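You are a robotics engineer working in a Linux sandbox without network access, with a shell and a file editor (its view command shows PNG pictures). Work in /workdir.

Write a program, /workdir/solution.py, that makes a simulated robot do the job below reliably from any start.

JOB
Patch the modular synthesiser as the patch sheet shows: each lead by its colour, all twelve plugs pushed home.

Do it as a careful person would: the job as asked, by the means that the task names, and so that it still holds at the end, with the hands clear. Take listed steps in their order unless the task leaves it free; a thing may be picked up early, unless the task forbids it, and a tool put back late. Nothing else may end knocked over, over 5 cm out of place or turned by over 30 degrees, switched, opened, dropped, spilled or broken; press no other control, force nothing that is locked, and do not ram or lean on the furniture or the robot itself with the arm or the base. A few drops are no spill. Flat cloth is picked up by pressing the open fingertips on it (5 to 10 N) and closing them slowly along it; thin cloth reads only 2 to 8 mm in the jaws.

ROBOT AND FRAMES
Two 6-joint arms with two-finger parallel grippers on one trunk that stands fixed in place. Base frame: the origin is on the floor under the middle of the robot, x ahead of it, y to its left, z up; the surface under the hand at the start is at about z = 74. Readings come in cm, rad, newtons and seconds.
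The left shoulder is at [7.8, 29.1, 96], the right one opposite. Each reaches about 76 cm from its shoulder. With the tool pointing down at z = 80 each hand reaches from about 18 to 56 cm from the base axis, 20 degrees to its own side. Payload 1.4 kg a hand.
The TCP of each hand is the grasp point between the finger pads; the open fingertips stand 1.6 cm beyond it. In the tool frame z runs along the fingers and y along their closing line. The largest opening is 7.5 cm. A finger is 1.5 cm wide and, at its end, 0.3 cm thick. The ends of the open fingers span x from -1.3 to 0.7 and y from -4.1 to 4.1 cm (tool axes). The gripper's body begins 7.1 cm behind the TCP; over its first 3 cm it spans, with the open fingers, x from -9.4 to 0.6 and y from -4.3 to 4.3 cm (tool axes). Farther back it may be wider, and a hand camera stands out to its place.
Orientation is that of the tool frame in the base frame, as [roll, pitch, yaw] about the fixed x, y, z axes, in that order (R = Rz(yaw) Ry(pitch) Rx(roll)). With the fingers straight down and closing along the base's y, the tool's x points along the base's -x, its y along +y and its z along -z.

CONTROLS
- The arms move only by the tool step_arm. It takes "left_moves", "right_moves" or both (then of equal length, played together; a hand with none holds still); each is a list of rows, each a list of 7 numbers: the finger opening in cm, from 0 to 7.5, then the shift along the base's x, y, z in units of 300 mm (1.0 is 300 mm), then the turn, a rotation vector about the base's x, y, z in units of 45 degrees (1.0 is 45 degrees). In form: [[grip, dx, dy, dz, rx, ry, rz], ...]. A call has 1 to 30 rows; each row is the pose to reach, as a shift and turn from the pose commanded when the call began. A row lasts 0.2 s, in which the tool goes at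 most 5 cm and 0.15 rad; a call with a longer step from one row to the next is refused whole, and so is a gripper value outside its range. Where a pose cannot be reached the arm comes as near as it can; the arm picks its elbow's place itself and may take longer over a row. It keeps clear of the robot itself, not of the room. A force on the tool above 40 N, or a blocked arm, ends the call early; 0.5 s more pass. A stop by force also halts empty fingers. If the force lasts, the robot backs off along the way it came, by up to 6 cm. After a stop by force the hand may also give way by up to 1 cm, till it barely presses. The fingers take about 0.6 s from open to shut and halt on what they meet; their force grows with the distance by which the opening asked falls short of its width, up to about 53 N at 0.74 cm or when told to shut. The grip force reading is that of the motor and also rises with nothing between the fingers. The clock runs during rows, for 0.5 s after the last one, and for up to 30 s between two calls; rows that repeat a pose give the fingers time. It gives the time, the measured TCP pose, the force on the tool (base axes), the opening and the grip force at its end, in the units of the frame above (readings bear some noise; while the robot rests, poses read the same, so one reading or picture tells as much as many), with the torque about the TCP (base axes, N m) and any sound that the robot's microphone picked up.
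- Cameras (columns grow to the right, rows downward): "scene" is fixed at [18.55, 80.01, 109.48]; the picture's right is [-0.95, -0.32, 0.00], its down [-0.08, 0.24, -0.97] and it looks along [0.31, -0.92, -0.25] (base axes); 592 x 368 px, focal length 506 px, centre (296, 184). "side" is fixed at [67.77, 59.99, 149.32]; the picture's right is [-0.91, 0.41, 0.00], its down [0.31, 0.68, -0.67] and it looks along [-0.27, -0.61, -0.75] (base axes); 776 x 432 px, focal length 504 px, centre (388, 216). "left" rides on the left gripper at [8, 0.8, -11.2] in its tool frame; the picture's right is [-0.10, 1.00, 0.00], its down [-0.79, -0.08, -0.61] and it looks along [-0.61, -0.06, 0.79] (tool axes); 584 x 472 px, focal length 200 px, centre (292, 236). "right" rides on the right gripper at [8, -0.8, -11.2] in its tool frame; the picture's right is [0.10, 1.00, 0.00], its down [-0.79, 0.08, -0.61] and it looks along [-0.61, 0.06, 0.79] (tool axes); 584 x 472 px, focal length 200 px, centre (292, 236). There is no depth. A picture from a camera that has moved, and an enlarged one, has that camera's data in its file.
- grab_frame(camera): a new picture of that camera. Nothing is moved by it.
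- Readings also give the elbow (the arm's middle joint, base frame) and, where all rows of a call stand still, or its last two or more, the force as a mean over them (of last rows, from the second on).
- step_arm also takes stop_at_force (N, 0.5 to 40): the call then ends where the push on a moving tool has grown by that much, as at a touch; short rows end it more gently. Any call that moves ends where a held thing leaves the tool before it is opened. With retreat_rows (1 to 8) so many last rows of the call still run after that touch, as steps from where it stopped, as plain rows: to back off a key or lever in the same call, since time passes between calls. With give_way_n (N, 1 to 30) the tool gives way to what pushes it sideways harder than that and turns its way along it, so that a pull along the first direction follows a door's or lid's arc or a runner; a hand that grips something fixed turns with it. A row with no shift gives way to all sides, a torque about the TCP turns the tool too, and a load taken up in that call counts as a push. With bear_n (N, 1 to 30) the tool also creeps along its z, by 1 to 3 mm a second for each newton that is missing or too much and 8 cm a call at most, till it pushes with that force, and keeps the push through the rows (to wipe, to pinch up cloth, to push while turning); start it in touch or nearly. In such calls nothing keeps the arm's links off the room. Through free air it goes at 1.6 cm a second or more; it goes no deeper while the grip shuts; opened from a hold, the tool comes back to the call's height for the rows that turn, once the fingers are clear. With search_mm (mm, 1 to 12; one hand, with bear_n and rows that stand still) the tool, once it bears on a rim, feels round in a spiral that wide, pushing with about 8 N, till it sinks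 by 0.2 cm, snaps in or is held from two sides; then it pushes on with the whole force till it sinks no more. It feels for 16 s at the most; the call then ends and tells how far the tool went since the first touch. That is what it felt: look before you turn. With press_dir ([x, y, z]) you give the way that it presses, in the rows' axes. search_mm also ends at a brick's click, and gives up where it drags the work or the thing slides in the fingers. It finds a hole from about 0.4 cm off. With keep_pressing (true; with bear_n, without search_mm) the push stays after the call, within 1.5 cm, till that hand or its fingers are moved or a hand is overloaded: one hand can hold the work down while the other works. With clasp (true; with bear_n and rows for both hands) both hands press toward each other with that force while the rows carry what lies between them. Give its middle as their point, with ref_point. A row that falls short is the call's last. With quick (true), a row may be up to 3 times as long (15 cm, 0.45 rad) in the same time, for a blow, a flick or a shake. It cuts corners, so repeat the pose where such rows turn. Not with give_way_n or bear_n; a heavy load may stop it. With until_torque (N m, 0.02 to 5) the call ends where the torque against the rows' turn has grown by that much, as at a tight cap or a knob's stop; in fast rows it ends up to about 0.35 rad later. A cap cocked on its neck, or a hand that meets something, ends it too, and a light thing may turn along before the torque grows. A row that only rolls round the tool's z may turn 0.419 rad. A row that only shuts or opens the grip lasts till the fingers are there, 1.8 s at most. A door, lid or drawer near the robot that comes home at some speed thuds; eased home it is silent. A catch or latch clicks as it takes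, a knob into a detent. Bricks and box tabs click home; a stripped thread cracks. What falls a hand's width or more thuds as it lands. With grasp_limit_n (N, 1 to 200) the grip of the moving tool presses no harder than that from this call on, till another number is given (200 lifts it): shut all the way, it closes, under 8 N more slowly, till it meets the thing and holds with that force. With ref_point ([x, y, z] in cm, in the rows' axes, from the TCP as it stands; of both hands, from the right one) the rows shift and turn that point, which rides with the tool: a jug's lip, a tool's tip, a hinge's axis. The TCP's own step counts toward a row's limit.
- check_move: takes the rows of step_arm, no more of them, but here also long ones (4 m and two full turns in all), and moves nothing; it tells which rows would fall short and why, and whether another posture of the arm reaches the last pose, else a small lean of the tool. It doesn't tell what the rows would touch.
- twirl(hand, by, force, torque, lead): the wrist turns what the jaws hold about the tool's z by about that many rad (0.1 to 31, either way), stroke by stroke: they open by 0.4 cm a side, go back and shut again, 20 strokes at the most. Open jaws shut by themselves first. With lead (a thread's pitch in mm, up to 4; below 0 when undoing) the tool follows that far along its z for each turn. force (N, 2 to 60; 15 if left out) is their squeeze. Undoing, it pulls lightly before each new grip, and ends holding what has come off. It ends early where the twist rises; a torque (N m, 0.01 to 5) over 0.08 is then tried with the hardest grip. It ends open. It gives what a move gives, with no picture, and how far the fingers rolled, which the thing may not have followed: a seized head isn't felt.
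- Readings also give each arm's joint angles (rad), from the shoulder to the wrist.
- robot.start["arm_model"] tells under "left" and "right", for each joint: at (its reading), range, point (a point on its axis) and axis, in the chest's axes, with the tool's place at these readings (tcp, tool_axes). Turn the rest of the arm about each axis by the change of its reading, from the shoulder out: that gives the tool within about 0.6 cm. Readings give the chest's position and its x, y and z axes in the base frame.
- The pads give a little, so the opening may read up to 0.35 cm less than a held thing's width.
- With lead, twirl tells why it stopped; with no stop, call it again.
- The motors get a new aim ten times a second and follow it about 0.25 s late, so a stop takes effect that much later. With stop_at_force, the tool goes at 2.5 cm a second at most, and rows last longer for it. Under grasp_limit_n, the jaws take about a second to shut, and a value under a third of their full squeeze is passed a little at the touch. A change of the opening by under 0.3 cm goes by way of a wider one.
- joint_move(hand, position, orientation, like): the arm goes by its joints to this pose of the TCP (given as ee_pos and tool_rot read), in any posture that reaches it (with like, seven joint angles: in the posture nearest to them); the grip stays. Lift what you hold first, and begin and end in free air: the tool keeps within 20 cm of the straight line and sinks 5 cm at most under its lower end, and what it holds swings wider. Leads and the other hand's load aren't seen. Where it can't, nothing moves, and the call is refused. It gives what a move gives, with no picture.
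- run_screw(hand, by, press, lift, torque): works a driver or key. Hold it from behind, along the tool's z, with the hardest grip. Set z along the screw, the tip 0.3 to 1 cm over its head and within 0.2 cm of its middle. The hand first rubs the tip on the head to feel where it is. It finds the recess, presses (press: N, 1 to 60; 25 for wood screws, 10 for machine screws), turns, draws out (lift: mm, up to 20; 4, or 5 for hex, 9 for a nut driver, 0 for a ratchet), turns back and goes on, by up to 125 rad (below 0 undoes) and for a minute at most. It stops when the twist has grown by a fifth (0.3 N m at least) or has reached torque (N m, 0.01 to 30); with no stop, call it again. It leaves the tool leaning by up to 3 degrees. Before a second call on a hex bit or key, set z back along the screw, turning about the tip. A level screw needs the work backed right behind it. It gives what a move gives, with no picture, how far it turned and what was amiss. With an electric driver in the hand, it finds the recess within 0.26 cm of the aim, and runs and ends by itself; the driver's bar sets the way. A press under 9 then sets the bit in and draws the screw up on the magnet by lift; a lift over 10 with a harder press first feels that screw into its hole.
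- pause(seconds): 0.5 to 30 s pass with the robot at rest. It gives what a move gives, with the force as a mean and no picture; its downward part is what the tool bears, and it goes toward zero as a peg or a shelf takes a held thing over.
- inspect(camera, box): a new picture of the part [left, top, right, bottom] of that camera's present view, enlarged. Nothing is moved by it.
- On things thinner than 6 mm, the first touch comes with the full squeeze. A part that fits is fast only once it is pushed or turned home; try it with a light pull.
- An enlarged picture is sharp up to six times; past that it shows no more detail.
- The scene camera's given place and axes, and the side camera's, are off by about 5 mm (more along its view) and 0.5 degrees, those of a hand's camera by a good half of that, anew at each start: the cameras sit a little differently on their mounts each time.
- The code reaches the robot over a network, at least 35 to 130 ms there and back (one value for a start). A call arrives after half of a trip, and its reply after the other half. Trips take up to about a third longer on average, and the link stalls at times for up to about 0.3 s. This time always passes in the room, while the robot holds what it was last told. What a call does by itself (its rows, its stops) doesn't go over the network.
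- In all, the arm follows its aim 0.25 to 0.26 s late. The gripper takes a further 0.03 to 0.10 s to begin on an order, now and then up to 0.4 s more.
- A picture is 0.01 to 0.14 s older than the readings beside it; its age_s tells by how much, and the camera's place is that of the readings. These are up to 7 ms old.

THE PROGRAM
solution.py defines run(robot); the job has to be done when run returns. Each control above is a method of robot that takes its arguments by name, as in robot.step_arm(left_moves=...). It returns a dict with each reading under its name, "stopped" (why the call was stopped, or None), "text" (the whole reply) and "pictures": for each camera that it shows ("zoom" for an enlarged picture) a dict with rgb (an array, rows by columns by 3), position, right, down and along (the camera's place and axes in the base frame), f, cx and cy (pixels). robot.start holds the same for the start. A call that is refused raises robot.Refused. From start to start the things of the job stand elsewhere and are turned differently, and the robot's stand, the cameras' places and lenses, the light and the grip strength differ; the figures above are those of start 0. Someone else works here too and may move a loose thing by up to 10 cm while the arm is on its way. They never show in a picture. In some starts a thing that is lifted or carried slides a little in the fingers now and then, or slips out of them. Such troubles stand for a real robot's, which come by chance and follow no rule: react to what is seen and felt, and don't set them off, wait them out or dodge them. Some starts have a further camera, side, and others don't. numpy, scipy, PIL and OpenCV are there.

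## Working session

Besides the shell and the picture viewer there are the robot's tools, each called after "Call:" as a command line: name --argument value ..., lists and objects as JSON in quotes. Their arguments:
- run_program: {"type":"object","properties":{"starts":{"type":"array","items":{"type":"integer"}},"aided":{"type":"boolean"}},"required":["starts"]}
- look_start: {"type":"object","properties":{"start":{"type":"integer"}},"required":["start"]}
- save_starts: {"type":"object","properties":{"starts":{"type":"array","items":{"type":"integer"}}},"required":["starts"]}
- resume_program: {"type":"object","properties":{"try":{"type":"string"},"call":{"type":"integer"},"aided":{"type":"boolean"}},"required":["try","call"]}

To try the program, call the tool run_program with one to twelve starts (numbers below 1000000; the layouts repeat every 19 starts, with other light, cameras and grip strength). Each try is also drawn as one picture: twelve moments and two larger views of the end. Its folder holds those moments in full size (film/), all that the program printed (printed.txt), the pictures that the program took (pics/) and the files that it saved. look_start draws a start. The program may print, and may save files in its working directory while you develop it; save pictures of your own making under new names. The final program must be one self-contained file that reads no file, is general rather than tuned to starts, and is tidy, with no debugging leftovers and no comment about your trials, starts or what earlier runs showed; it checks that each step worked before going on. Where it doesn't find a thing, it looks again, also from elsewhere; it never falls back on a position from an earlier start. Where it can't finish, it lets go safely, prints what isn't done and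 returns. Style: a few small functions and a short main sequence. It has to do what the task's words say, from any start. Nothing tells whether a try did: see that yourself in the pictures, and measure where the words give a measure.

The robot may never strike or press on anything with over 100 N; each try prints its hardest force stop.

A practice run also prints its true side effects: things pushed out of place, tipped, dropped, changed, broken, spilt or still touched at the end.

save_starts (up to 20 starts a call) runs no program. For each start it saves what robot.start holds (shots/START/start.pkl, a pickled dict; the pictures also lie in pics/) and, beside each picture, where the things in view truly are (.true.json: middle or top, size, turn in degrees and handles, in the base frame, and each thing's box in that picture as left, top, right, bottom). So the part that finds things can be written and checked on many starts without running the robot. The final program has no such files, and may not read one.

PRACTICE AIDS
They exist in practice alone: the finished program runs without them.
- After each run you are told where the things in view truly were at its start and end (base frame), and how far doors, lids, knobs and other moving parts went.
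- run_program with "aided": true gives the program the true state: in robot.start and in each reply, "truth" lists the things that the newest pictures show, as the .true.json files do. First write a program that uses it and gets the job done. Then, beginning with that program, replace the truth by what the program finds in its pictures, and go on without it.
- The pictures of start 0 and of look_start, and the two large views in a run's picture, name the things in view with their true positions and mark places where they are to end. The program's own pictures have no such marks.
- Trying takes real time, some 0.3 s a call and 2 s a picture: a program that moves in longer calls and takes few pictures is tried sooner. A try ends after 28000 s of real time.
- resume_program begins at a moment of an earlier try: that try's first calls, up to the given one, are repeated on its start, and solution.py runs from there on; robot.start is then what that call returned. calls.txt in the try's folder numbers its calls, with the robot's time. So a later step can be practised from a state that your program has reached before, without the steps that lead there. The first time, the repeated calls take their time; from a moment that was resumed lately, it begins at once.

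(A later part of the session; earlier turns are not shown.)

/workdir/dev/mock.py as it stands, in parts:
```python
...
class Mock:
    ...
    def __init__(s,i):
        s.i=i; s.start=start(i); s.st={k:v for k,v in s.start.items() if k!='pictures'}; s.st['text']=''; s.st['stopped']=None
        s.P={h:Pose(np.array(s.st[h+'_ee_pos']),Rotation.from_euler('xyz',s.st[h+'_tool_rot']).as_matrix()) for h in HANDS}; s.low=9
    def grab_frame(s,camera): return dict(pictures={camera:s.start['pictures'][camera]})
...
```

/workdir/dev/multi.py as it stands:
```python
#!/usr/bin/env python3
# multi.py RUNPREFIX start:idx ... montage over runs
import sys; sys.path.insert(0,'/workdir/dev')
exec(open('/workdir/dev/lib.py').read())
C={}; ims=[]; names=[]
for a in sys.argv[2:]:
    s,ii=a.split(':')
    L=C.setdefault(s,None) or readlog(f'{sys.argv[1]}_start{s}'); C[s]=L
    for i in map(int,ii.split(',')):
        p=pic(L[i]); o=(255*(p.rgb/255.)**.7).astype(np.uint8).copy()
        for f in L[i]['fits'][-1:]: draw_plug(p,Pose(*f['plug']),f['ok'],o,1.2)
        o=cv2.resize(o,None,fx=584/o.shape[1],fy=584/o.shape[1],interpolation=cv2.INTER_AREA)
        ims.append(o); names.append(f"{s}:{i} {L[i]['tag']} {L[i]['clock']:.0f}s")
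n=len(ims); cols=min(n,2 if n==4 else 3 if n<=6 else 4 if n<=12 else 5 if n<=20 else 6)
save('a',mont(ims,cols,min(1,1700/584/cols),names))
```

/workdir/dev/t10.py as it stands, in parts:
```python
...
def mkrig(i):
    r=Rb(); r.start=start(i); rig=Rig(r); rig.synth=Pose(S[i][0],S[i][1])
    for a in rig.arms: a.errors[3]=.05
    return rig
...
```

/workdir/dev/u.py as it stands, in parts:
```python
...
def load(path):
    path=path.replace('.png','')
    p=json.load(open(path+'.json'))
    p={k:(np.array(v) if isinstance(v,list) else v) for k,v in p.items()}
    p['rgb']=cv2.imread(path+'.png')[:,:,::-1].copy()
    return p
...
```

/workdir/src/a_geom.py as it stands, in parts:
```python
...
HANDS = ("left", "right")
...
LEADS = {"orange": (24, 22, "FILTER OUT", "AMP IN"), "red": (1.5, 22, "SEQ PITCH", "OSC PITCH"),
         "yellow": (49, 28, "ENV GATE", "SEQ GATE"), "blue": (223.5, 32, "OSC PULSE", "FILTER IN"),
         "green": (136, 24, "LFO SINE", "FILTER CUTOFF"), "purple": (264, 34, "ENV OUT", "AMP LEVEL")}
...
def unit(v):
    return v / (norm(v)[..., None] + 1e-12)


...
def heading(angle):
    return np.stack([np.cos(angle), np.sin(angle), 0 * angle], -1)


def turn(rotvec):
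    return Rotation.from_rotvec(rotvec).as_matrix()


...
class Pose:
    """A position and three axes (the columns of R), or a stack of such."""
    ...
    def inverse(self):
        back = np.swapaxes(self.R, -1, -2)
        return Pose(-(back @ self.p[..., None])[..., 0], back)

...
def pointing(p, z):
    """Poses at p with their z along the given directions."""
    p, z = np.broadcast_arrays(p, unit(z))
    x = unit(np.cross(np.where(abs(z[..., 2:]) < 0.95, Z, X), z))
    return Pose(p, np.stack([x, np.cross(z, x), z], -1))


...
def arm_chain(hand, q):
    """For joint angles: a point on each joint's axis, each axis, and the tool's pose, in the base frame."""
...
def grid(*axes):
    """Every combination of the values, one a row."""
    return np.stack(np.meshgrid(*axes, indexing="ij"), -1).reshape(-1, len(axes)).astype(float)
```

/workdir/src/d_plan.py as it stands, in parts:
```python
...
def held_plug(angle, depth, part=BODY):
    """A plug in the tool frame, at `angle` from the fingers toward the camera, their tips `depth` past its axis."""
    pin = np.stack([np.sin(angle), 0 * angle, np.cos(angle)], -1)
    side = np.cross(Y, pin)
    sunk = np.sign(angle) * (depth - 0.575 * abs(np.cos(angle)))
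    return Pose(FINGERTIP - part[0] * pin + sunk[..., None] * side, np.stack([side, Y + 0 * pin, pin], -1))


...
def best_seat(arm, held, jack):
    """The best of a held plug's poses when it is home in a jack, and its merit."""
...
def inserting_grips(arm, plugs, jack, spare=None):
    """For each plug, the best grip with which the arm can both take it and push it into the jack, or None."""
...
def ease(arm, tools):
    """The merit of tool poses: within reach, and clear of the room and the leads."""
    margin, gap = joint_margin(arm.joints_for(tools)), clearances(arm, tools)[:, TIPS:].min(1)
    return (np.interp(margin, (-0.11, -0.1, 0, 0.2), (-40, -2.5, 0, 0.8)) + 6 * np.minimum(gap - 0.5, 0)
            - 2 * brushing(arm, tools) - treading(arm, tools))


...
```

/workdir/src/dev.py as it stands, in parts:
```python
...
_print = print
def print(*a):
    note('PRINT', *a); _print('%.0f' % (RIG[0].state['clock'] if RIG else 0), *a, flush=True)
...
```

View /workdir/runs/024_start225/film.png

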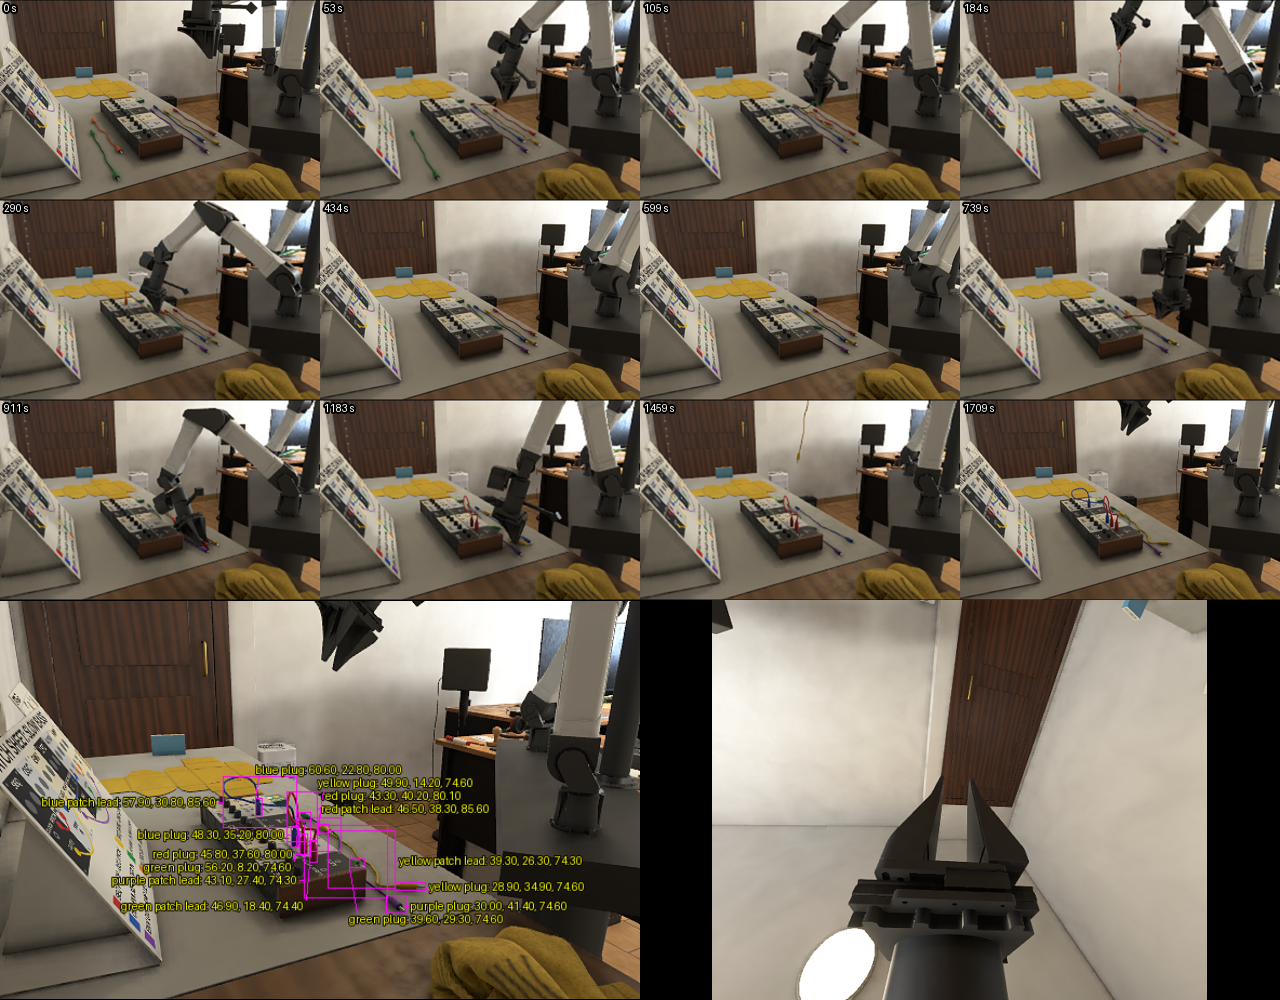

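```bash
cd /workdir; cat dev/lib.py dev/t10.py; cat dev/t92.py; cat src/e_find.py
```

```text
import sys,glob; sys.path.insert(0,'/workdir/dev')
from u import *
from sh import readlog,img
for f in sorted(glob.glob('/workdir/src/[a-y]_*.py'))+['/workdir/src/dev.py']: exec(compile(open(f).read(),f,'exec'))
def pic(e): 
    p=Picture(img(e),Pose(e['p'],e['R']),e['f'],e['centre'],np.ones(3)*e.get('white',1.)/np.mean(e.get('white',1.))); return p
def start(i): return pickle.load(open(f'/workdir/shots/{i}/start.pkl','rb'))
def draw_plug(p,plug,ok=None,o=None,k=1):
    if o is None: o=(255*(p.rgb/255.)**.75).astype(np.uint8).copy()
    uv=p.pixels(plug_outline(plug,p.pose.p)[0])
    for j,u in enumerate(uv):
        cv2.circle(o,(int(u[0]*16-8),int(u[1]*16-8)),int(32*k),(0,255,0) if ok is None or j>=len(ok) or ok[j] else (255,0,255),-1,cv2.LINE_AA,4)
    u=p.pixels(plug.outer(np.array([[0,0,2.4]])))[0]; cv2.circle(o,(int(u[0]*16-8),int(u[1]*16-8)),int(48*k),(0,255,255),1,cv2.LINE_AA,4)
    return o
def table_white(p):
    g=np.array([[x,y,-5] for x in np.arange(-21,-8,1.) for y in np.arange(-24,24,1.)]); uv=p.pixels(g); uv=uv[p.shows(uv,2)]
    return np.median(sample(p.rgb,uv),0)
exec(open('/workdir/dev/lib.py').read())
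import time
S=pickle.load(open('dev/synths.pkl','rb'))
class Rb: pass
def mkrig(i):
    r=Rb(); r.start=start(i); rig=Rig(r); rig.synth=Pose(S[i][0],S[i][1])
    for a in rig.arms: a.errors[3]=.05
    return rig
def plugs(i,rig):
    st=rig.robot.start; T={}
    for cam in st['pictures']:
        for t in json.load(open(f'shots/{i}/pics/000_{cam}.true.json'))['things']:
            if 'plug' in t['name']: T[(t['name'][:-5],tuple(t['centre']))]=t['yaw']
    out={}
    for (n,c),yaw in T.items(): out.setdefault(n,[]).append(rig.synth.inner(np.array([c]))[0])
    for cam in st['pictures']:
        for t in json.load(open(f'shots/{i}/pics/000_{cam}.true.json'))['things']:
            if t['name'] in('orange patch lead','green patch lead'):
                a,b=rig.synth.inner(np.unique(np.array(t['corners']),axis=0)); out[t['name'].split()[0]]=[a+2.2*unit(a-b),b+2.2*unit(b-a)]
    return {n:[pointing(a,a-b) for a,b in (v,v[::-1])] for n,v in out.items() if len(v)==2}
def desc(g): return g.text if g else '-'
if __name__=='__main__':
  for i in range(19):
    rig=mkrig(i); line=[]; t=time.time()
    for c,P in plugs(i,rig).items():
        if c not in sys.argv[1:]: continue
        G=[g for a in rig.arms for j in LEADS[c][2:] for g in inserting_grips(a,P,j)]
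        g=max([g for g in G if g],key=lambda g:g.merit,default=None)
        s=c[0]+':'+desc(g)
        if not g:
            G=[carrying_grip(a,p) for a in rig.arms for p in P]; g=max([g for g in G if g],key=lambda g:g.merit,default=None); s+='CARRY '+desc(g)
        line.append(s.ljust(72))
    print(i,' | '.join(sorted(line)),round(time.time()-t,1))
# treading at each take of a run (actual tool pose), and maps for failed ones
exec(open('/workdir/dev/t10.py').read().split("if __name__")[0])
import os,re
def note(*a): pass
def dump(d): pass
ims=[];names=[];R=[]
COL=dict(orange=(255,140,0),red=(220,0,0),yellow=(230,220,0),blue=(0,60,255),green=(0,200,0),purple=(170,60,220))
def V(s): return [np.array(m.split(),float) for m in re.findall(r'\[([^\]]*)\]',s)]
for d in sys.argv[1:]:
    n=int(d.split('start')[1]); L=readlog(d); N=open(f'runs/{d}/notes.txt').read().split('\n'); rig=mkrig(n%19); pics=[]
    for i,l in enumerate(N):
        b=l[7:]
        if b.startswith('pic '): pics.append(int(b.split()[1]))
        if b.startswith('====='): rig.colour=b.split()[2]
        if b.startswith('lying'): sv=pics[-1]
        if b.startswith('  choice') and not N[i-1][7:].startswith('  choice'): ch=b
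        if b.startswith('AGAIN'): ch='AGAIN'
        if b.startswith('width') and ch!='AGAIN':
            e=L[int(N[i+1].split()[2])]; arm=rig.arms[HANDS.index(e['hand'])]; rig.seated=e['seated']
            note_leads(rig,pic(L[sv])); miss=V(b)[0]; T=Pose(*e['tool']).shifted(miss); w=float(b.split()[1])
            if T.p[0]>0: continue
            tr=treading(arm,T[None])[0]; R.append((tr,w,miss[2]))
            if w<.8 or tr>.5 or miss[2]<-.45:
                _print(n,l[:6],rig.colour,'w',w,miss,'tread %.2f'%tr,ch[9:60],{c[0]:len(p) for c,p in rig.lying.items()})
                im=np.full((300,300,3),40,np.uint8); c0=T.outer(FINGERTIP[None])[0]
                def uv(p): return (int(150-14*(p[1]-c0[1])),int(150-14*(p[0]-c0[0])))
                for c,P in rig.lying.items():
                    for p in P: cv2.circle(im,uv(p),1,tuple(int(v*(1 if p[2]>TABLE+.8 else .55)) for v in COL[c]),-1)
                for p in T.outer(gripper_spheres(arm.hand,OPEN)[4:-5,:3]):
                    if p[2]<TABLE+2: cv2.circle(im,uv(p),3,(255,255,255),-1 if p[2]<TABLE+1.2 else 1)
                ims.append(im); names.append('%d %s %s w%.1f'%(n,l[:6],rig.colour,w))
save('a',mont(ims,5,1,names)); R=np.array(R); _print(len(R),np.histogram(R[:,0],[0,.1,.3,.5,.8,2])[0])


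# ---------------------------------------------------------------- finding things

PARKED = np.array([0.6, -0.4, 1.2, 1.0, 0, 0])


def synth_sightings(rig):
    """Each fit of the panel to a fixed camera's picture: how many points fit, the synth's pose, the camera, its view."""
    for camera in (name for name in ("scene", "side") if name in rig.robot.start["pictures"]):
        view = Picture.of(rig.robot.grab_frame(camera=camera)["pictures"][camera])
        for rough in chain([rig.synth] if rig.synth else [], likely_synth_poses(view)):
            seen = replace(view, pose=rough.inverse() @ view.pose)
            picture = rig.photograph(camera, seen, 0 * Z, 15)
            found = locate_camera(picture, placement_doubt(picture))
            if found:
                seen.pose = seen.pose.twisted(found[0])
                seen.white = grey_tint(seen)
                synth = view.pose @ seen.pose.inverse()
                yield found[2], flat_pose(*synth.p[:2], np.arctan2(synth.R[1, 0], synth.R[0, 0])), camera, seen


def find_synth(rig):
    """Find the synth with a fixed camera, or check that it still stands where it was found."""
    if rig.busy:
        park(rig.busy)
    best, ends = 0, np.outer([-20, 20], Y)
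    known = rig.synth
    for count, synth, *fixed in synth_sightings(rig):
        if count > 1.3 * best:
            best, rig.fixed = count, fixed
            found = known if known and norm(synth.outer(ends) - known.outer(ends)).max() < 1 else synth
        if count > 300:
            break
    if best:
        rig.synth = found
        note('SYNTH', best, found.p, np.degrees(rotvec(found.R)[2]))  # DEV
    return best > 0


def go(arm, goal, **limits):
    """Bring an arm's tool to a pose in free air, after parking the other arm."""
    rig = arm.rig
    if rig.busy not in (None, arm):
        park(rig.busy)
    rig.busy = arm
    arm.follow(plan_way(arm, goal, **limits), hold=2)


def park(arm):
    q = PARKED * [1 if arm.hand == "left" else -1, 1, 1, 1, 1, 1]
    arm.follow(plan_way(arm, arm.pose(q)) if arm is arm.rig.busy else [q])
    arm.rig.busy = None


def survey(rig, targets, eye, arms):
    """Look at the targets from about `eye` with one of the arms; gives that arm and its picture."""
    for attempt in range(4):
        if attempt == 2:
            find_synth(rig)
        for arm in arms:
            arm.opening = OPEN
        views = [(arm, *plan_view(arm, targets, eye)) for arm in arms]
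        arm, tool, merit = max(views, key=lambda view: view[2] + 2 * (view[0] is rig.busy))
        note('survey', arm.hand, eye, ['%.1f' % v[2] for v in views], arm.camera(tool).p if tool else None)  # DEV
        if tool:
            go(arm, tool)
            picture, located = arm.look()
            if located:
                return arm, picture
        eye = eye * [0.8, 0.7, 1]
    raise Trouble("the hand's camera doesn't show the panel")


def fit_from_side(rig, colour, plug, covariance):
    """A plug's pose as the fixed camera sees it, or None if that doesn't show its front end."""
    camera, view = rig.fixed
    if not view.shows(view.pixels(plug.p[None]), 10)[0]:
        return None
    fit = fit_plug(rig.photograph(camera, view, plug.p, 3), colour, plug, covariance)
    return fit.plug if fit.shows(6) else None


def without_plugged(rig, picture, colour):
    """The picture with a lead's plugged plugs painted grey, so that they aren't taken for loose ones."""
    rgb, ring = picture.rgb.copy(), heading(np.arange(12) * np.pi / 6)
    hull = np.vstack([radius * ring + height * Z for radius, height in ((0.8, 0), (0.8, 2.3), (0.45, 3.5))])
    for jack in rig.jacks_of(colour):
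        pixels = picture.pixels(JACKS[jack] + hull)
        if pixels.min() > -1e4:
            cv2.fillConvexPoly(rgb, cv2.convexHull(np.int32(pixels)), (128, 128, 128))
    return replace(picture, rgb=rgb)


def locate_plug(arm, colour, rough, seen_before=False):
    """The pose of a loose plug that the hand's camera shows near a rough pose, or None."""
    picture, doubt = without_plugged(arm.rig, arm.zoom(rough.p, 4), colour), np.sqrt(0.02 + arm.camera_doubt()[5, 5])
    for guesses in (guess_plugs(picture, colour)[:2], [rough]):
        fits = [fit_loose_plug(picture, colour, guess, doubt, rough if seen_before else None) for guess in guesses]
        plugs = [fit.plug for fit in fits if fit.shows(17) and stands_out(picture, colour, fit.plug)]
        if plugs:
            plug = min(plugs, key=lambda plug: norm(plug.p - rough.p))
            return plug.shifted(max(TABLE + PLUG_RADIUS - plug.p[2], 0) * Z)
    return None


def note_leads(rig, picture):
    """Remember where the leads lie on the table before the synth. Their thick parts are plugs, which stand higher."""
    xs, ys = np.arange(-23, -6.3, 0.15), np.arange(-24.5, 24.5, 0.15)
    points = grid(xs, ys, [TABLE + 0.4]).reshape(len(xs), len(ys), 3)
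    for colour in LEADS:
        seen = sample(colour_mask(picture, colour, strict=True), picture.pixels(points)) > 0.5
        thick = cv2.morphologyEx(np.uint8(seen), cv2.MORPH_OPEN, cv2.getStructuringElement(cv2.MORPH_ELLIPSE, (6, 6)))
        rig.lying[colour] = (points + 0.8 * thick[..., None] * Z)[seen]
    note('lying', {c: len(p) for c, p in rig.lying.items()}); dump(dict(kind='lying', lying=dict(rig.lying), clock=rig.state['clock']))  # DEV


def lies_behind(rig, colour, plugs):
    return not rig.jacks_of(colour) and any(plug.p[0] > 2 for plug in plugs)


def find_loose_plugs(rig, colour):
    """Look before the synth and behind it, from ever other places, for the loose plugs of a lead."""
    plugged = rig.jacks_of(colour)
    for attempt in range(6):
        behind = attempt % 2 and (attempt > 1 or not plugged)
        targets = grid([10.5, 14, 18] if behind else np.arange(-23, 2, 3), np.arange(-24, 25, 4), [TABLE + 1])
        targets[box_distance(targets, *CASE) < 0, 2] = 1
        for jack in plugged:
            targets = targets[norm(targets - JACKS[jack]) < LEADS[colour][1] + 4]
        eye = np.array([2 if behind else -16, targets[:, 1].mean(), 26]) + rig.random.normal(0, [2, 5, 1]) * min(rig.failures + attempt // 2, 2)
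        arm, picture = survey(rig, targets, eye, rig.arms)
        if not behind:
            note_leads(rig, picture)
        plugs = []
        for guess in guess_plugs(without_plugged(rig, picture, colour), colour)[:4]:
            plug = len(plugs) + len(plugged) < 2 and locate_plug(arm, colour, guess)
            if plug and all(norm(plug.p - other.p) > 2 for other in plugs):
                plugs.append(plug)
                report(rig, colour, 'found', plug)  # DEV
        if plugs and (attempt or not lies_behind(rig, colour, plugs)):
            return plugs
    raise Trouble(f"no loose {colour} plug is in view")


def height_in_jack(picture, jack, colour):
    """How far a picture shows the plug in a jack to stand above home, or None."""
    fit = fit_plug(picture, colour, home_pose(jack).shifted(0.2 * Z), np.diag([0.03, 0.03, 0.03, 0.08, 0.08, 0.35]) ** 2)
    return fit.plug.p[2] - FACE if fit.shows(12) else None


def plug_heights(rig, jacks):
    """How far the plug in each of these jacks stands above home; None for one that no view shows there."""
    heights = dict.fromkeys(jacks)
    for attempt in range(6):
        doubtful = [jack for jack, height in heights.items() if height is None or (attempt < 3 and height > LOOSE)]
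        if not doubtful:
            break
        targets = np.array([JACKS[jack] + Z for jack in doubtful])
        first = targets[rig.random.integers(len(targets))]
        eye = np.array([-20, (first if attempt else targets.mean(0))[1], 17]) + rig.random.normal(0, [2, 4, 2]) * min(attempt, 2)
        arm, _ = survey(rig, targets, eye, rig.arms)
        while doubtful:
            middle = np.array([-1.5, JACKS[doubtful[0]][1], 1])
            picture = arm.zoom(middle, 6.5)
            for jack in [jack for jack in doubtful if abs(JACKS[jack][1] - middle[1]) < 5.5]:
                doubtful.remove(jack)
                seen = [h for h in (heights[jack], height_in_jack(picture, jack, rig.seated[jack])) if h is not None]
                heights[jack] = min(seen, default=None)
        note('heights', {j: h and round(float(h), 2) for j, h in heights.items()})  # DEV
    return heights
```

```bash
cd /workdir; cat > dev/at.py <<'EOF'
# rebuild a rig at a time of a run
exec(open('/workdir/dev/t10.py').read().split("if __name__")[0])
def dump(d): pass
def note(*a):
    if LOUD[0]: _print('   ',*a)
LOUD=[0]
def rawlog(d):
    out=[]
    with open(f'/workdir/runs/{d}/log.pkl','rb') as f:
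        while True:
            try: out.append(pickle.load(f))
            except EOFError: return out
def rig_at(d,t,colour):
    n=int(d.split('start')[1]); rig=mkrig(n%19); rig.colour=colour; rig.state=dict(rig.state)
    for e in rawlog(d):
        if e.get('clock',0)>t: break
        if e['kind']=='pic':
            rig.seated=e['seated']
            if 'synth' in e: rig.synth=Pose(*e['synth'])
            if 'errors' in e: a=rig.arms[HANDS.index(e['hand'])]; a.errors=e['errors'].copy(); a.doubt=e['doubt'].copy(); a.looks=1
        if e['kind']=='lying': rig.lying=e['lying']
        if e['kind']=='move':
            a=rig.arms[HANDS.index(e['hand'])]; T=arm_chain(a.hand,e['q'])[2]; a.aim=e['aim']; rig.busy=a
            rig.state[a.hand+'_ee_pos']=T.p; rig.state[a.hand+'_tool_rot']=Rotation.from_matrix(T.R).as_euler('xyz')
    return rig
def lying_plug(p,pin): return pointing(np.array(p,float),unit(np.array(pin,float)))
EOF
cat > dev/t100.py <<'EOF'
exec(open('/workdir/dev/at.py').read())
rig=rig_at('024_start225',305.5,'orange'); _print(rig.synth.p,rig.seated)
for a in rig.arms:
    _print(a.hand,[(j,[round(best_seat(a,held_plug(np.radians(x),.55),j)[1],1) for x in (25,40,50,57,63,68)]) for j in LEADS['orange'][2:]])
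a=rig.arms[0]
for x in (-12,-14.5,-16):
  for y in (-8,-2):
    row=[]
    for yaw in range(90,271,20):
        g=inserting_grips(a,[lying_plug([x,y,-4.4],heading(np.radians(yaw)))],'AMP IN')[0]
        row.append('%5.1f'%g.merit if g else '    -')
    _print(x,y,*row)
EOF
python3 dev/t100.py
```

```text
[55.26 28.99 79.  ] {'FILTER OUT': 'orange'}
left [('FILTER OUT', [np.float64(-10.0), np.float64(1.6), np.float64(1.6), np.float64(1.6), np.float64(1.6), np.float64(1.6)]), ('AMP IN', [np.float64(-10.0), np.float64(0.8), np.float64(1.4), np.float64(1.6), np.float64(1.6), np.float64(1.6)])]
right [('FILTER OUT', [np.float64(-10.0), np.float64(-10.0), np.float64(-10.0), np.float64(-10.0), np.float64(-10.0), np.float64(-10.0)]), ('AMP IN', [np.float64(-10.0), np.float64(-10.0), np.float64(-10.0), np.float64(-10.0), np.float64(-10.0), np.float64(-10.0)])]
-12 -8     -     -     -     -     -     -     -     -     -     -
-12 -2     -     -     -     -     -     -     -     -     -     -
-14.5 -8     -     -     -     -     -     -     -   0.0     -     -
-14.5 -2     -     -     -     -     -     -     -  -0.8     -     -
-16 -8     -     -     -     -     -     -     -   2.6     -     -
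-16 -2     -     -     -     -     -     -     -   3.9     -     -
```

```bash
cd /workdir; cat > dev/t101.py <<'EOF'
exec(open('/workdir/dev/at.py').read())
rig=rig_at('024_start225',305.5,'orange'); a=rig.arms[0]
import time
_print('        ',*['%5d'%y for y in range(200,291,10)])
for x in (-11,-13,-15):
  for y in (-8,-14,-20):
    row=[];row2=[]
    for yaw in range(200,291,10):
        P=lying_plug([x,y,-4.4],heading(np.radians(yaw)))
        g=inserting_grips(a,[P],'AMP IN')[0]
        row.append('%5.1f'%g.merit if g else '    -')
        pins=P.R[:,2]; Q=Pose(P.p[None],np.stack([Z,np.cross(pins,Z),pins],-1)[None])
        regrips = [Pose(0 * Z, turn(roll * Z)) @ held_plug(angle, 0.5).inverse() for angle, roll in grid([1, 1.18], [-0.2, 0, 0.2])]
        row2.append('%5.1f'%max(ease(a,Q@r)[0] for r in regrips))
    _print('%4d%4d'%(x,y),*row,' |',*row2)
t=time.time(); inserting_grips(a,[P],'AMP IN'); _print(time.time()-t)
EOF
python3 dev/t101.py
```

```text
           200   210   220   230   240   250   260   270   280   290
 -11  -8     -     -     -     -     -     -     -     -     -     -  | -21.1 -16.9 -13.5 -13.5 -13.9 -16.3 -41.2 -40.0 -40.1 -40.1
 -11 -14     -     -     -     -     -     -     -     -     -     -  | -58.8 -21.8 -14.6 -14.6 -15.4 -50.6 -41.8 -40.2 -40.0 -40.1
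 -11 -20     -     -     -     -     -     -     -     -     -     -  | -57.8 -58.0 -55.0 -14.7 -16.7 -51.0 -42.2 -41.1 -40.9 -40.9
 -13  -8     -     -     -     -  -0.4     -     -     -     -     -  | -17.1 -14.1 -14.1 -14.1  -8.0 -41.5 -40.1 -40.0 -40.0 -40.0
 -13 -14     -     -     -     -     -     -     -     -     -     -  | -18.0 -13.9 -14.1 -14.2  -9.0 -41.6 -40.3 -40.3 -40.7 -40.1
 -13 -20     -     -     -     -     -     -     -     -     -     -  | -58.8 -55.4 -14.6 -14.4 -10.6 -41.6 -40.2 -40.0 -40.2 -40.3
 -15  -8     -     -     -   1.1   3.0     -     -     -     -     -  | -13.6 -13.6 -10.0  -5.1  -2.1 -40.8 -40.8 -40.9 -40.9 -40.9
 -15 -14     -     -     -   0.3     -     -     -     -     -     -  | -13.9 -14.0 -10.4  -5.6  -3.4 -40.4 -40.4 -40.4 -40.3 -40.3
 -15 -20     -     -     -   0.8     -     -     -     -     -     -  | -54.5 -54.8 -10.7  -6.1 -42.0 -40.9 -40.7 -40.1 -40.1 -40.2
0.15410590171813965
```

```bash
cd /workdir; python3 - <<'EOF'
import glob,re,collections
# natural stalls in runs 021-023: longest run of steps with one plug in
for d in sorted(glob.glob('runs/02[23]_start*')):
    out=[];prev=None;n=0
    for l in open(d+'/notes.txt'):
        if '=====' in l:
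            k=tuple(l.split()[2:])
            if k==prev: n+=1
            else:
                if n>=3: out.append((prev,n))
                prev=k;n=1
    if n>=3: out.append((prev,n))
    s=int(d.split('start')[1]); print(d[5:],s%19,[(' '.join(k),n) for k,n in out])
EOF
```

```text
023_start190 0 [('fetch orange 0', 4), ('plug_in orange 0', 3), ('plug_in blue 1', 4)]
023_start191 1 [('fetch orange 0', 3), ('plug_in green 1', 4), ('plug_in green 1', 4)]
023_start192 2 [('plug_in purple 1', 3)]
023_start193 3 [('plug_in orange 1', 3), ('plug_in green 1', 4)]
023_start195 5 []
023_start197 7 [('plug_in green 1', 3), ('plug_in purple 1', 3)]
023_start202 12 [('plug_in blue 1', 4)]
023_start203 13 []
023_start204 14 []
023_start205 15 []
023_start206 16 [('plug_in orange 1', 5), ('plug_in green 0', 3), ('plug_in green 1', 3)]
023_start208 18 []
```

```bash
cd /workdir; awk '$1>=360 && $1<=393' runs/024_start225/notes.txt | cut -c1-150 | grep -v short
```

```text
 360.0 width 1.07 [ 0.02  0.   -0.12]
 360.0 pic 90 side took real 762
 361.4   lag [-0.1 -3.6 -3.  -6.9  5.5  0.2] [3.1, -1.8, -6.0]
 361.4   pulled 6 [ 0.06 -0.06  0.29] 1.07 [3.1, -1.8, -6.0]
 362.6   lag [ -0.1  -5.7  -4.6 -13.    9.1   0.3] [-1.6, -1.2, -7.7]
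 362.6   pulled 10 [ 0.1  -0.11  0.39] 1.07 [-1.6, -1.2, -7.7]
 363.9 HEARD pop
 363.9   lag [ 0.8 -2.2 -1.3 -1.6  3.4 -1.4] [0.3, -0.8, 0.1]
 363.9   pulled 14 [ 2.67 -2.91  8.25] 1.07 [0.3, -0.8, 0.1]
 365.5 place [-17.   23.   -4.4] [-0.07  1.    0.  ] -6.9
 373.0 pic 91 side hang real 785
 378.6 pic 92 side trail real 794
 378.6 way cost 0.2 (0.2) [0. 0. 0.] [0. 0. 0.]
 381.4   lag [  1.1   3.   -0.9 -10.2   0.9   0.2] [-1.6, -1.6, 7.5]
 381.4   rest [  0.99  24.81  -0.48 -54.97  -0.01  -5.31]
 382.2   lag [  1.1   3.   -0.9 -10.2   0.9   0.2] [-3.1, -1.6, 8.0]
 382.2 settle 0 [ 0.21 -0.32 -1.45] [-1.46 -1.16  0.28]
 383.2   lag [  1.1   2.8  -0.3 -11.1   0.9  -1.6] [-1.6, -1.2, 11.6]
 383.2   rest [  0.64  20.82   4.8  -59.88   0.4   -4.15]
 384.1   lag [  1.2   2.8  -0.4 -11.    0.8  -1.7] [-2.6, -2.0, 10.8]
 384.1 settle 1 [ 0.2  -0.3  -1.45] [-1.63 -1.24  0.31]
 386.2   lag [ 1.2  2.  -0.5 -6.2  0.9 -1.3] [0.5, -1.0, -0.1]
 387.8   lag [-0.2 -6.1  4.4  5.4  0.7 -1.5] [0.4, -1.0, 0.3]
 387.8   rest [ -5.98 -64.29  33.05  24.85  -1.08  -3.15]
 388.6   lag [-0.2 -6.1  4.4  5.4  0.7 -1.5] [0.7, -0.7, -0.7]
 388.6 pic 93 side laid real 816
 388.6 ===== plug_in orange 0
 388.6 survey left [-16.   0.  26.] ['10.1', '7.3'] [-15.66  -0.36  28.23]
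 388.6 way cost 1.1 (1.1) [0. 0. 0.] [0. 0. 0.]
 391.8 HEARD thud, thud
 391.8   lag [-0.6 -2.4 -0.8  2.8  0.8 -0.3] [1.2, -0.5, -0.3]
 391.8 pic 94 left  real 822
 391.8 panel 261 426 144 188 doubt 1.5 [-0.15 -0.09  0.3 ] [-0.02  0.01 -0.05]
 391.8 lying {'orange': 0, 'red': 353, 'yellow': 860, 'blue': 989, 'green': 509, 'purple': 742}
 391.8 survey left [ 2.  0. 26.] ['11.1', '0.5'] [-3.25 -0.72 25.4 ]
 391.8 way cost 0.8 (0.8) [0. 0. 0.] [-5.  0.  0.]
```

```bash
cd /workdir; python3 dev/multi.py 024 225:90,91,92,93
```

```text
(no output)
```

View /workdir/view/a.png

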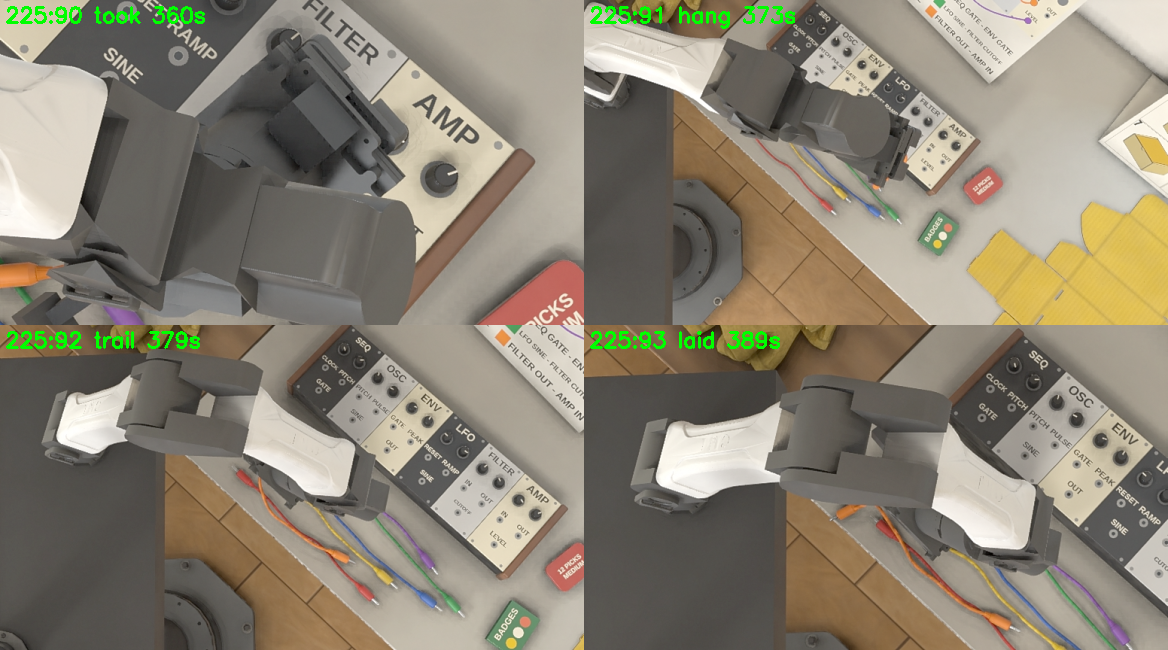

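```bash
cd /workdir; awk '$1>=1240 && $1<=1300' runs/024_start218/notes.txt | cut -c1-170 | grep -v -e short -e starts -e ' fit ' -e best -e panel -e settle
```

```text
1240.5   lag [ 0.3  1.1 -1.3  3.6  0.7  0.1] [-0.3, -1.1, 0.4]
1240.5   rest [ 1.35  0.84 -2.29 14.8  -1.08  0.11]
1241.3   lag [ 0.2  1.1 -1.2  3.5  0.7  0. ] [-0.5, -0.5, 0.2]
1241.3 place [-15.  -23.   -4.4] [-0.14 -0.99 -0.  ] -6.4
1245.2   lag [-0.1 -2.2  6.9 -7.2 -0.4 -2. ] [0.5, -0.5, -0.1]
1248.4   lag [ 0.7 -1.8  3.3 -3.4 -0.7 -1.7] [1.1, 1.9, 1.1]
1248.4   rest [  1.12  -9.58  20.79 -12.57   0.39  -5.8 ]
1249.1   lag [ 0.7 -1.8  3.3 -3.4 -0.7 -1.7] [1.8, 1.4, 0.8]
1249.1 pic 263 side hang real 2157
1254.7   rest [  9.11  10.74 -12.64   0.3   -2.08  16.64]
1255.5 pic 264 side trail real 2168
1255.5 way cost 0.3 (0.3) [0. 0. 0.] [0. 0. 0.]
1257.0   rest [ 0.88  1.23 -5.75 12.8  -2.48  1.95]
1258.9   lag [-0.2  2.7 -1.4 -4.3 -0.2 -0.3] [0.4, 0.9, 2.1]
1258.9   rest [  0.49  20.08  -3.48 -18.74   5.83   3.02]
1259.7   lag [-0.3  2.6 -1.3 -4.4 -0.2 -0.3] [-1.6, -0.2, 4.0]
1260.6   lag [-0.3  2.1 -0.2 -6.3  1.6  0.7] [-2.8, -0.6, 6.3]
1260.6   rest [ -0.11  11.85   7.19 -30.07   6.3   -0.27]
1261.4   lag [-0.3  2.1 -0.2 -6.3  1.6  0.7] [-2.6, -0.8, 5.4]
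1262.8   lag [-0.6  1.6 -0.5 -4.6  1.5  0.9] [-0.1, 0.6, 0.9]
1264.3   lag [-0.7 -2.1 -1.5  6.5  0.4  0.2] [-0.4, -0.2, -0.9]
1264.3   rest [ -1.27 -10.71  -5.25  30.61  -4.16  -3.29]
1265.1   lag [-0.7 -2.1 -1.5  6.6  0.4  0.2] [-0.2, -0.3, -1.2]
1265.1 pic 265 side laid real 2184
1265.1 ===== plug_in green 0
1265.1 survey right [-16.   0.  26.] ['10.1', '9.6'] [-19.96  -3.48  26.89]
1265.1 way cost 1.1 (1.1) [0. 0. 3.] [0. 0. 0.]
1269.4   lag [-2.1 -1.1 -1.9  3.2  1.5 -0.6] [1.4, 0.2, 0.4]
1269.4 pic 266 right  real 2188
1269.4 lying {'orange': 0, 'red': 0, 'yellow': 0, 'blue': 0, 'green': 671, 'purple': 810}
1269.4 guess green 0.96 [-13.67 -23.57  -4.4 ] [ 0.87 -0.5   0.  ]
1269.4 guess green 0.79 [-7.44 -1.66 -4.03] [ 0.66  0.66 -0.37]
1269.4 guess green 0.55 [-15.4  -29.99  -2.97] [-0.5  -0.5  -0.71]
1269.4 guess green 0.52 [-10.42 -30.86  -4.4 ] [0.97 0.26 0.  ]
1269.4 guess green 0.44 [-12.5  -33.75  -4.4 ] [-0.97 -0.26  0.  ]
1269.4 pic 267 right  real 2190
1269.4 guess green 0.99 [-13.58 -23.63  -4.4 ] [ 0.87 -0.5   0.  ]
1269.4 found green [-13.57 -23.63  -4.4 ] [ 0.88 -0.47  0.  ] | err [0.27 0.74 0.  ] tilt 90/90
1269.4 pic 268 right  real 2191
1269.4 guess green 0.93 [-7.29 -1.54 -4.03] [ 0.66  0.66 -0.37]
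1269.4 found green [-7.1  -1.52 -4.4 ] [0.63 0.78 0.  ] | err [0.21 0.89 0.  ] tilt 90/91
1269.4   choice 4.4 l phi65 tilt11 skew0 e0.43 aside-0.06 gap0.64 fault0.00 m4.4 tr0.09 LFO SINE [-7.1  -1.52 -4.4 ]
1269.4   choice 2.9 l phi64 tilt12 skew0 e0.43 aside-0.06 gap0.66 fault0.00 m4.4 tr0.12 FILTER CUTOFF [-7.1  -1.52 -4.4 ]
1269.4 closeview 1.0
1269.4 way cost 2.6 (2.6) [0. 0. 0.] [0. 0. 0.]
1276.9   lag [-0.5  1.4 -2.8  0.5  0.5 -1.8] [0.5, 1.1, 0.8]
1276.9   rest [  0.17  35.49 -34.73  12.69  10.93  -8.22]
1277.6   lag [-0.2  1.3 -2.6  0.2  0.3 -1.7] [0.3, -0.1, 1.3]
1277.6 way cost 3.5 (3.5) [0. 0. 0.] [0. 0. 0.]
1283.6   lag [-13.3  -0.4   5.  -10.4 -14.3   5.6] [4.1, 8.1, 2.1]
1283.6 ASTRAY 7.0 [-0.95  1.25  0.71  1.13  0.47  1.16] [-0.88  1.25  0.66  1.19  0.58  1.13]
1284.4 HALTED [ -6.25   1.49  -6.76   1.62 -47.2    0.65] 0.8000000000001819 None
1284.4 PRINT Trouble: the left arm was held up on its way
1284.4 pic 269 side trouble real 2207
1284.4 ===== plug_in green 0
1284.4 survey left [-12.04  -3.2   27.05] ['10.2', '9.1'] [-15.19  -2.73  25.79]
1284.4 way cost 0.6 (0.6) [-5.  0.  3.] [0. 0. 0.]
1287.2   lag [-11.6  -3.2  -2.3  15.1 -13.6   6.4] [11.0, 2.0, -7.1]
1287.2 ASTRAY 5.6 [-1.1   0.85  1.04  1.35  0.5   1.48] [-1.05  0.9   1.06  1.26  0.61  1.44]
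1288.0 HALTED [ -8.56  -3.45  -3.61  23.36 -37.49  10.38] 0.7999999999999545 None
1288.0 PRINT Trouble: the left arm was held up on its way
1288.0 pic 270 side trouble real 2218
1288.0 way cost 3.0 (3.0) [0. 0. 0.] [0. 0. 0.]
1294.4   lag [ 6.3 -0.3 -0.1 -0.8 -4.5 -0.1] [-0.1, -0.7, 1.5]
1294.4   rest [ 29.65  10.08  -5.39   2.62 -27.31   4.67]
1295.2   lag [ 6.3 -0.2 -0.2 -0.7 -4.5 -0.1] [0.6, -0.2, 1.7]
1295.2 pic 271 scene  real 2224
1295.2 pic 272 scene  real 2226
1295.2 pic 273 scene  real 2228
1295.2 pic 274 scene  real 2230
1295.2 pic 275 scene  real 2231
1295.2 pic 276 scene  real 2233
1295.2 pic 277 scene  real 2234
1295.2 pic 278 scene  real 2236
1295.2 pic 279 scene  real 2237
1295.2 pic 280 scene  real 2239
1295.2 pic 281 side  real 2241
1295.2 pic 282 side  real 2243
1295.2 SYNTH 288 [44.56 -3.15 79.  ] -10.105110552897626
1295.2 ===== plug_in green 0
1295.2 survey right [-19.6   -3.09  27.12] ['9.9', '10.4'] [-20.75  -4.33  29.39]
1295.2 way cost 2.4 (2.4) [0. 0. 0.] [0. 0. 0.]
```

View /workdir/runs/024_start218/film.png

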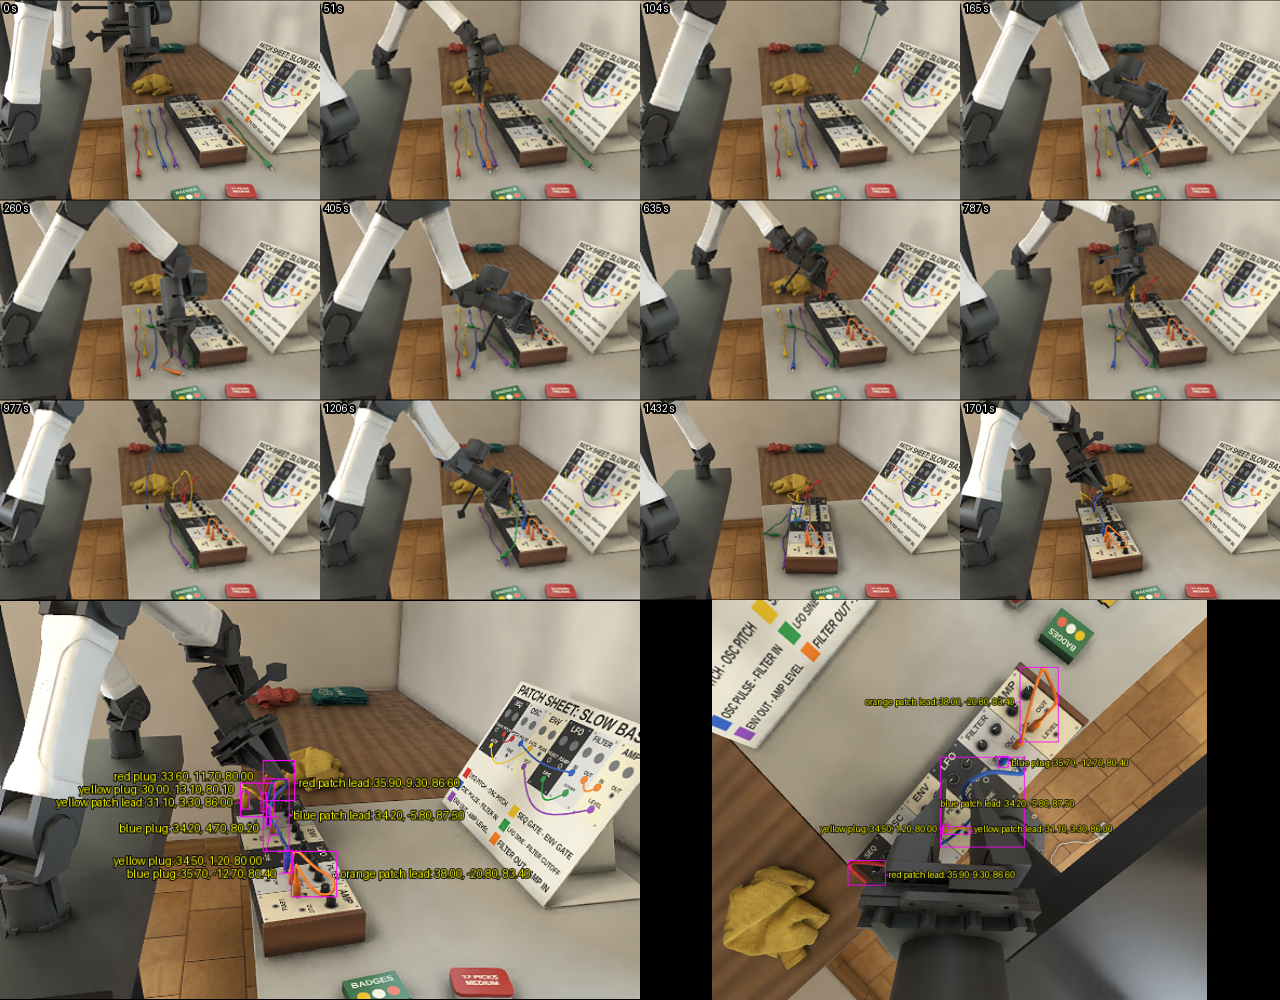

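```bash
cd /workdir; python3 dev/multi.py 024 218:266,269,270,281; grep -l "held up" runs/02[0-4]_start*/printed.txt | while read f; do echo $f $(grep "held up" $f | awk '{print $1,$4}'); done
```

```text
runs/020_start95/printed.txt 138 left 145 left 777 left 818 left
runs/020_start96/printed.txt 804 right
runs/020_start97/printed.txt 879 right
runs/021_start110/printed.txt 335 right
runs/021_start113/printed.txt 915 right
runs/021_start115/printed.txt 179 right
runs/023_start191/printed.txt 855 left 901 left
runs/023_start192/printed.txt 203 left
runs/023_start197/printed.txt 576 left
runs/024_start211/printed.txt 512 left 1125 left
runs/024_start213/printed.txt 554 right 911 left
runs/024_start216/printed.txt 401 left
runs/024_start218/printed.txt 1284 left 1288 left 1420 right 1536 left 1690 right
```

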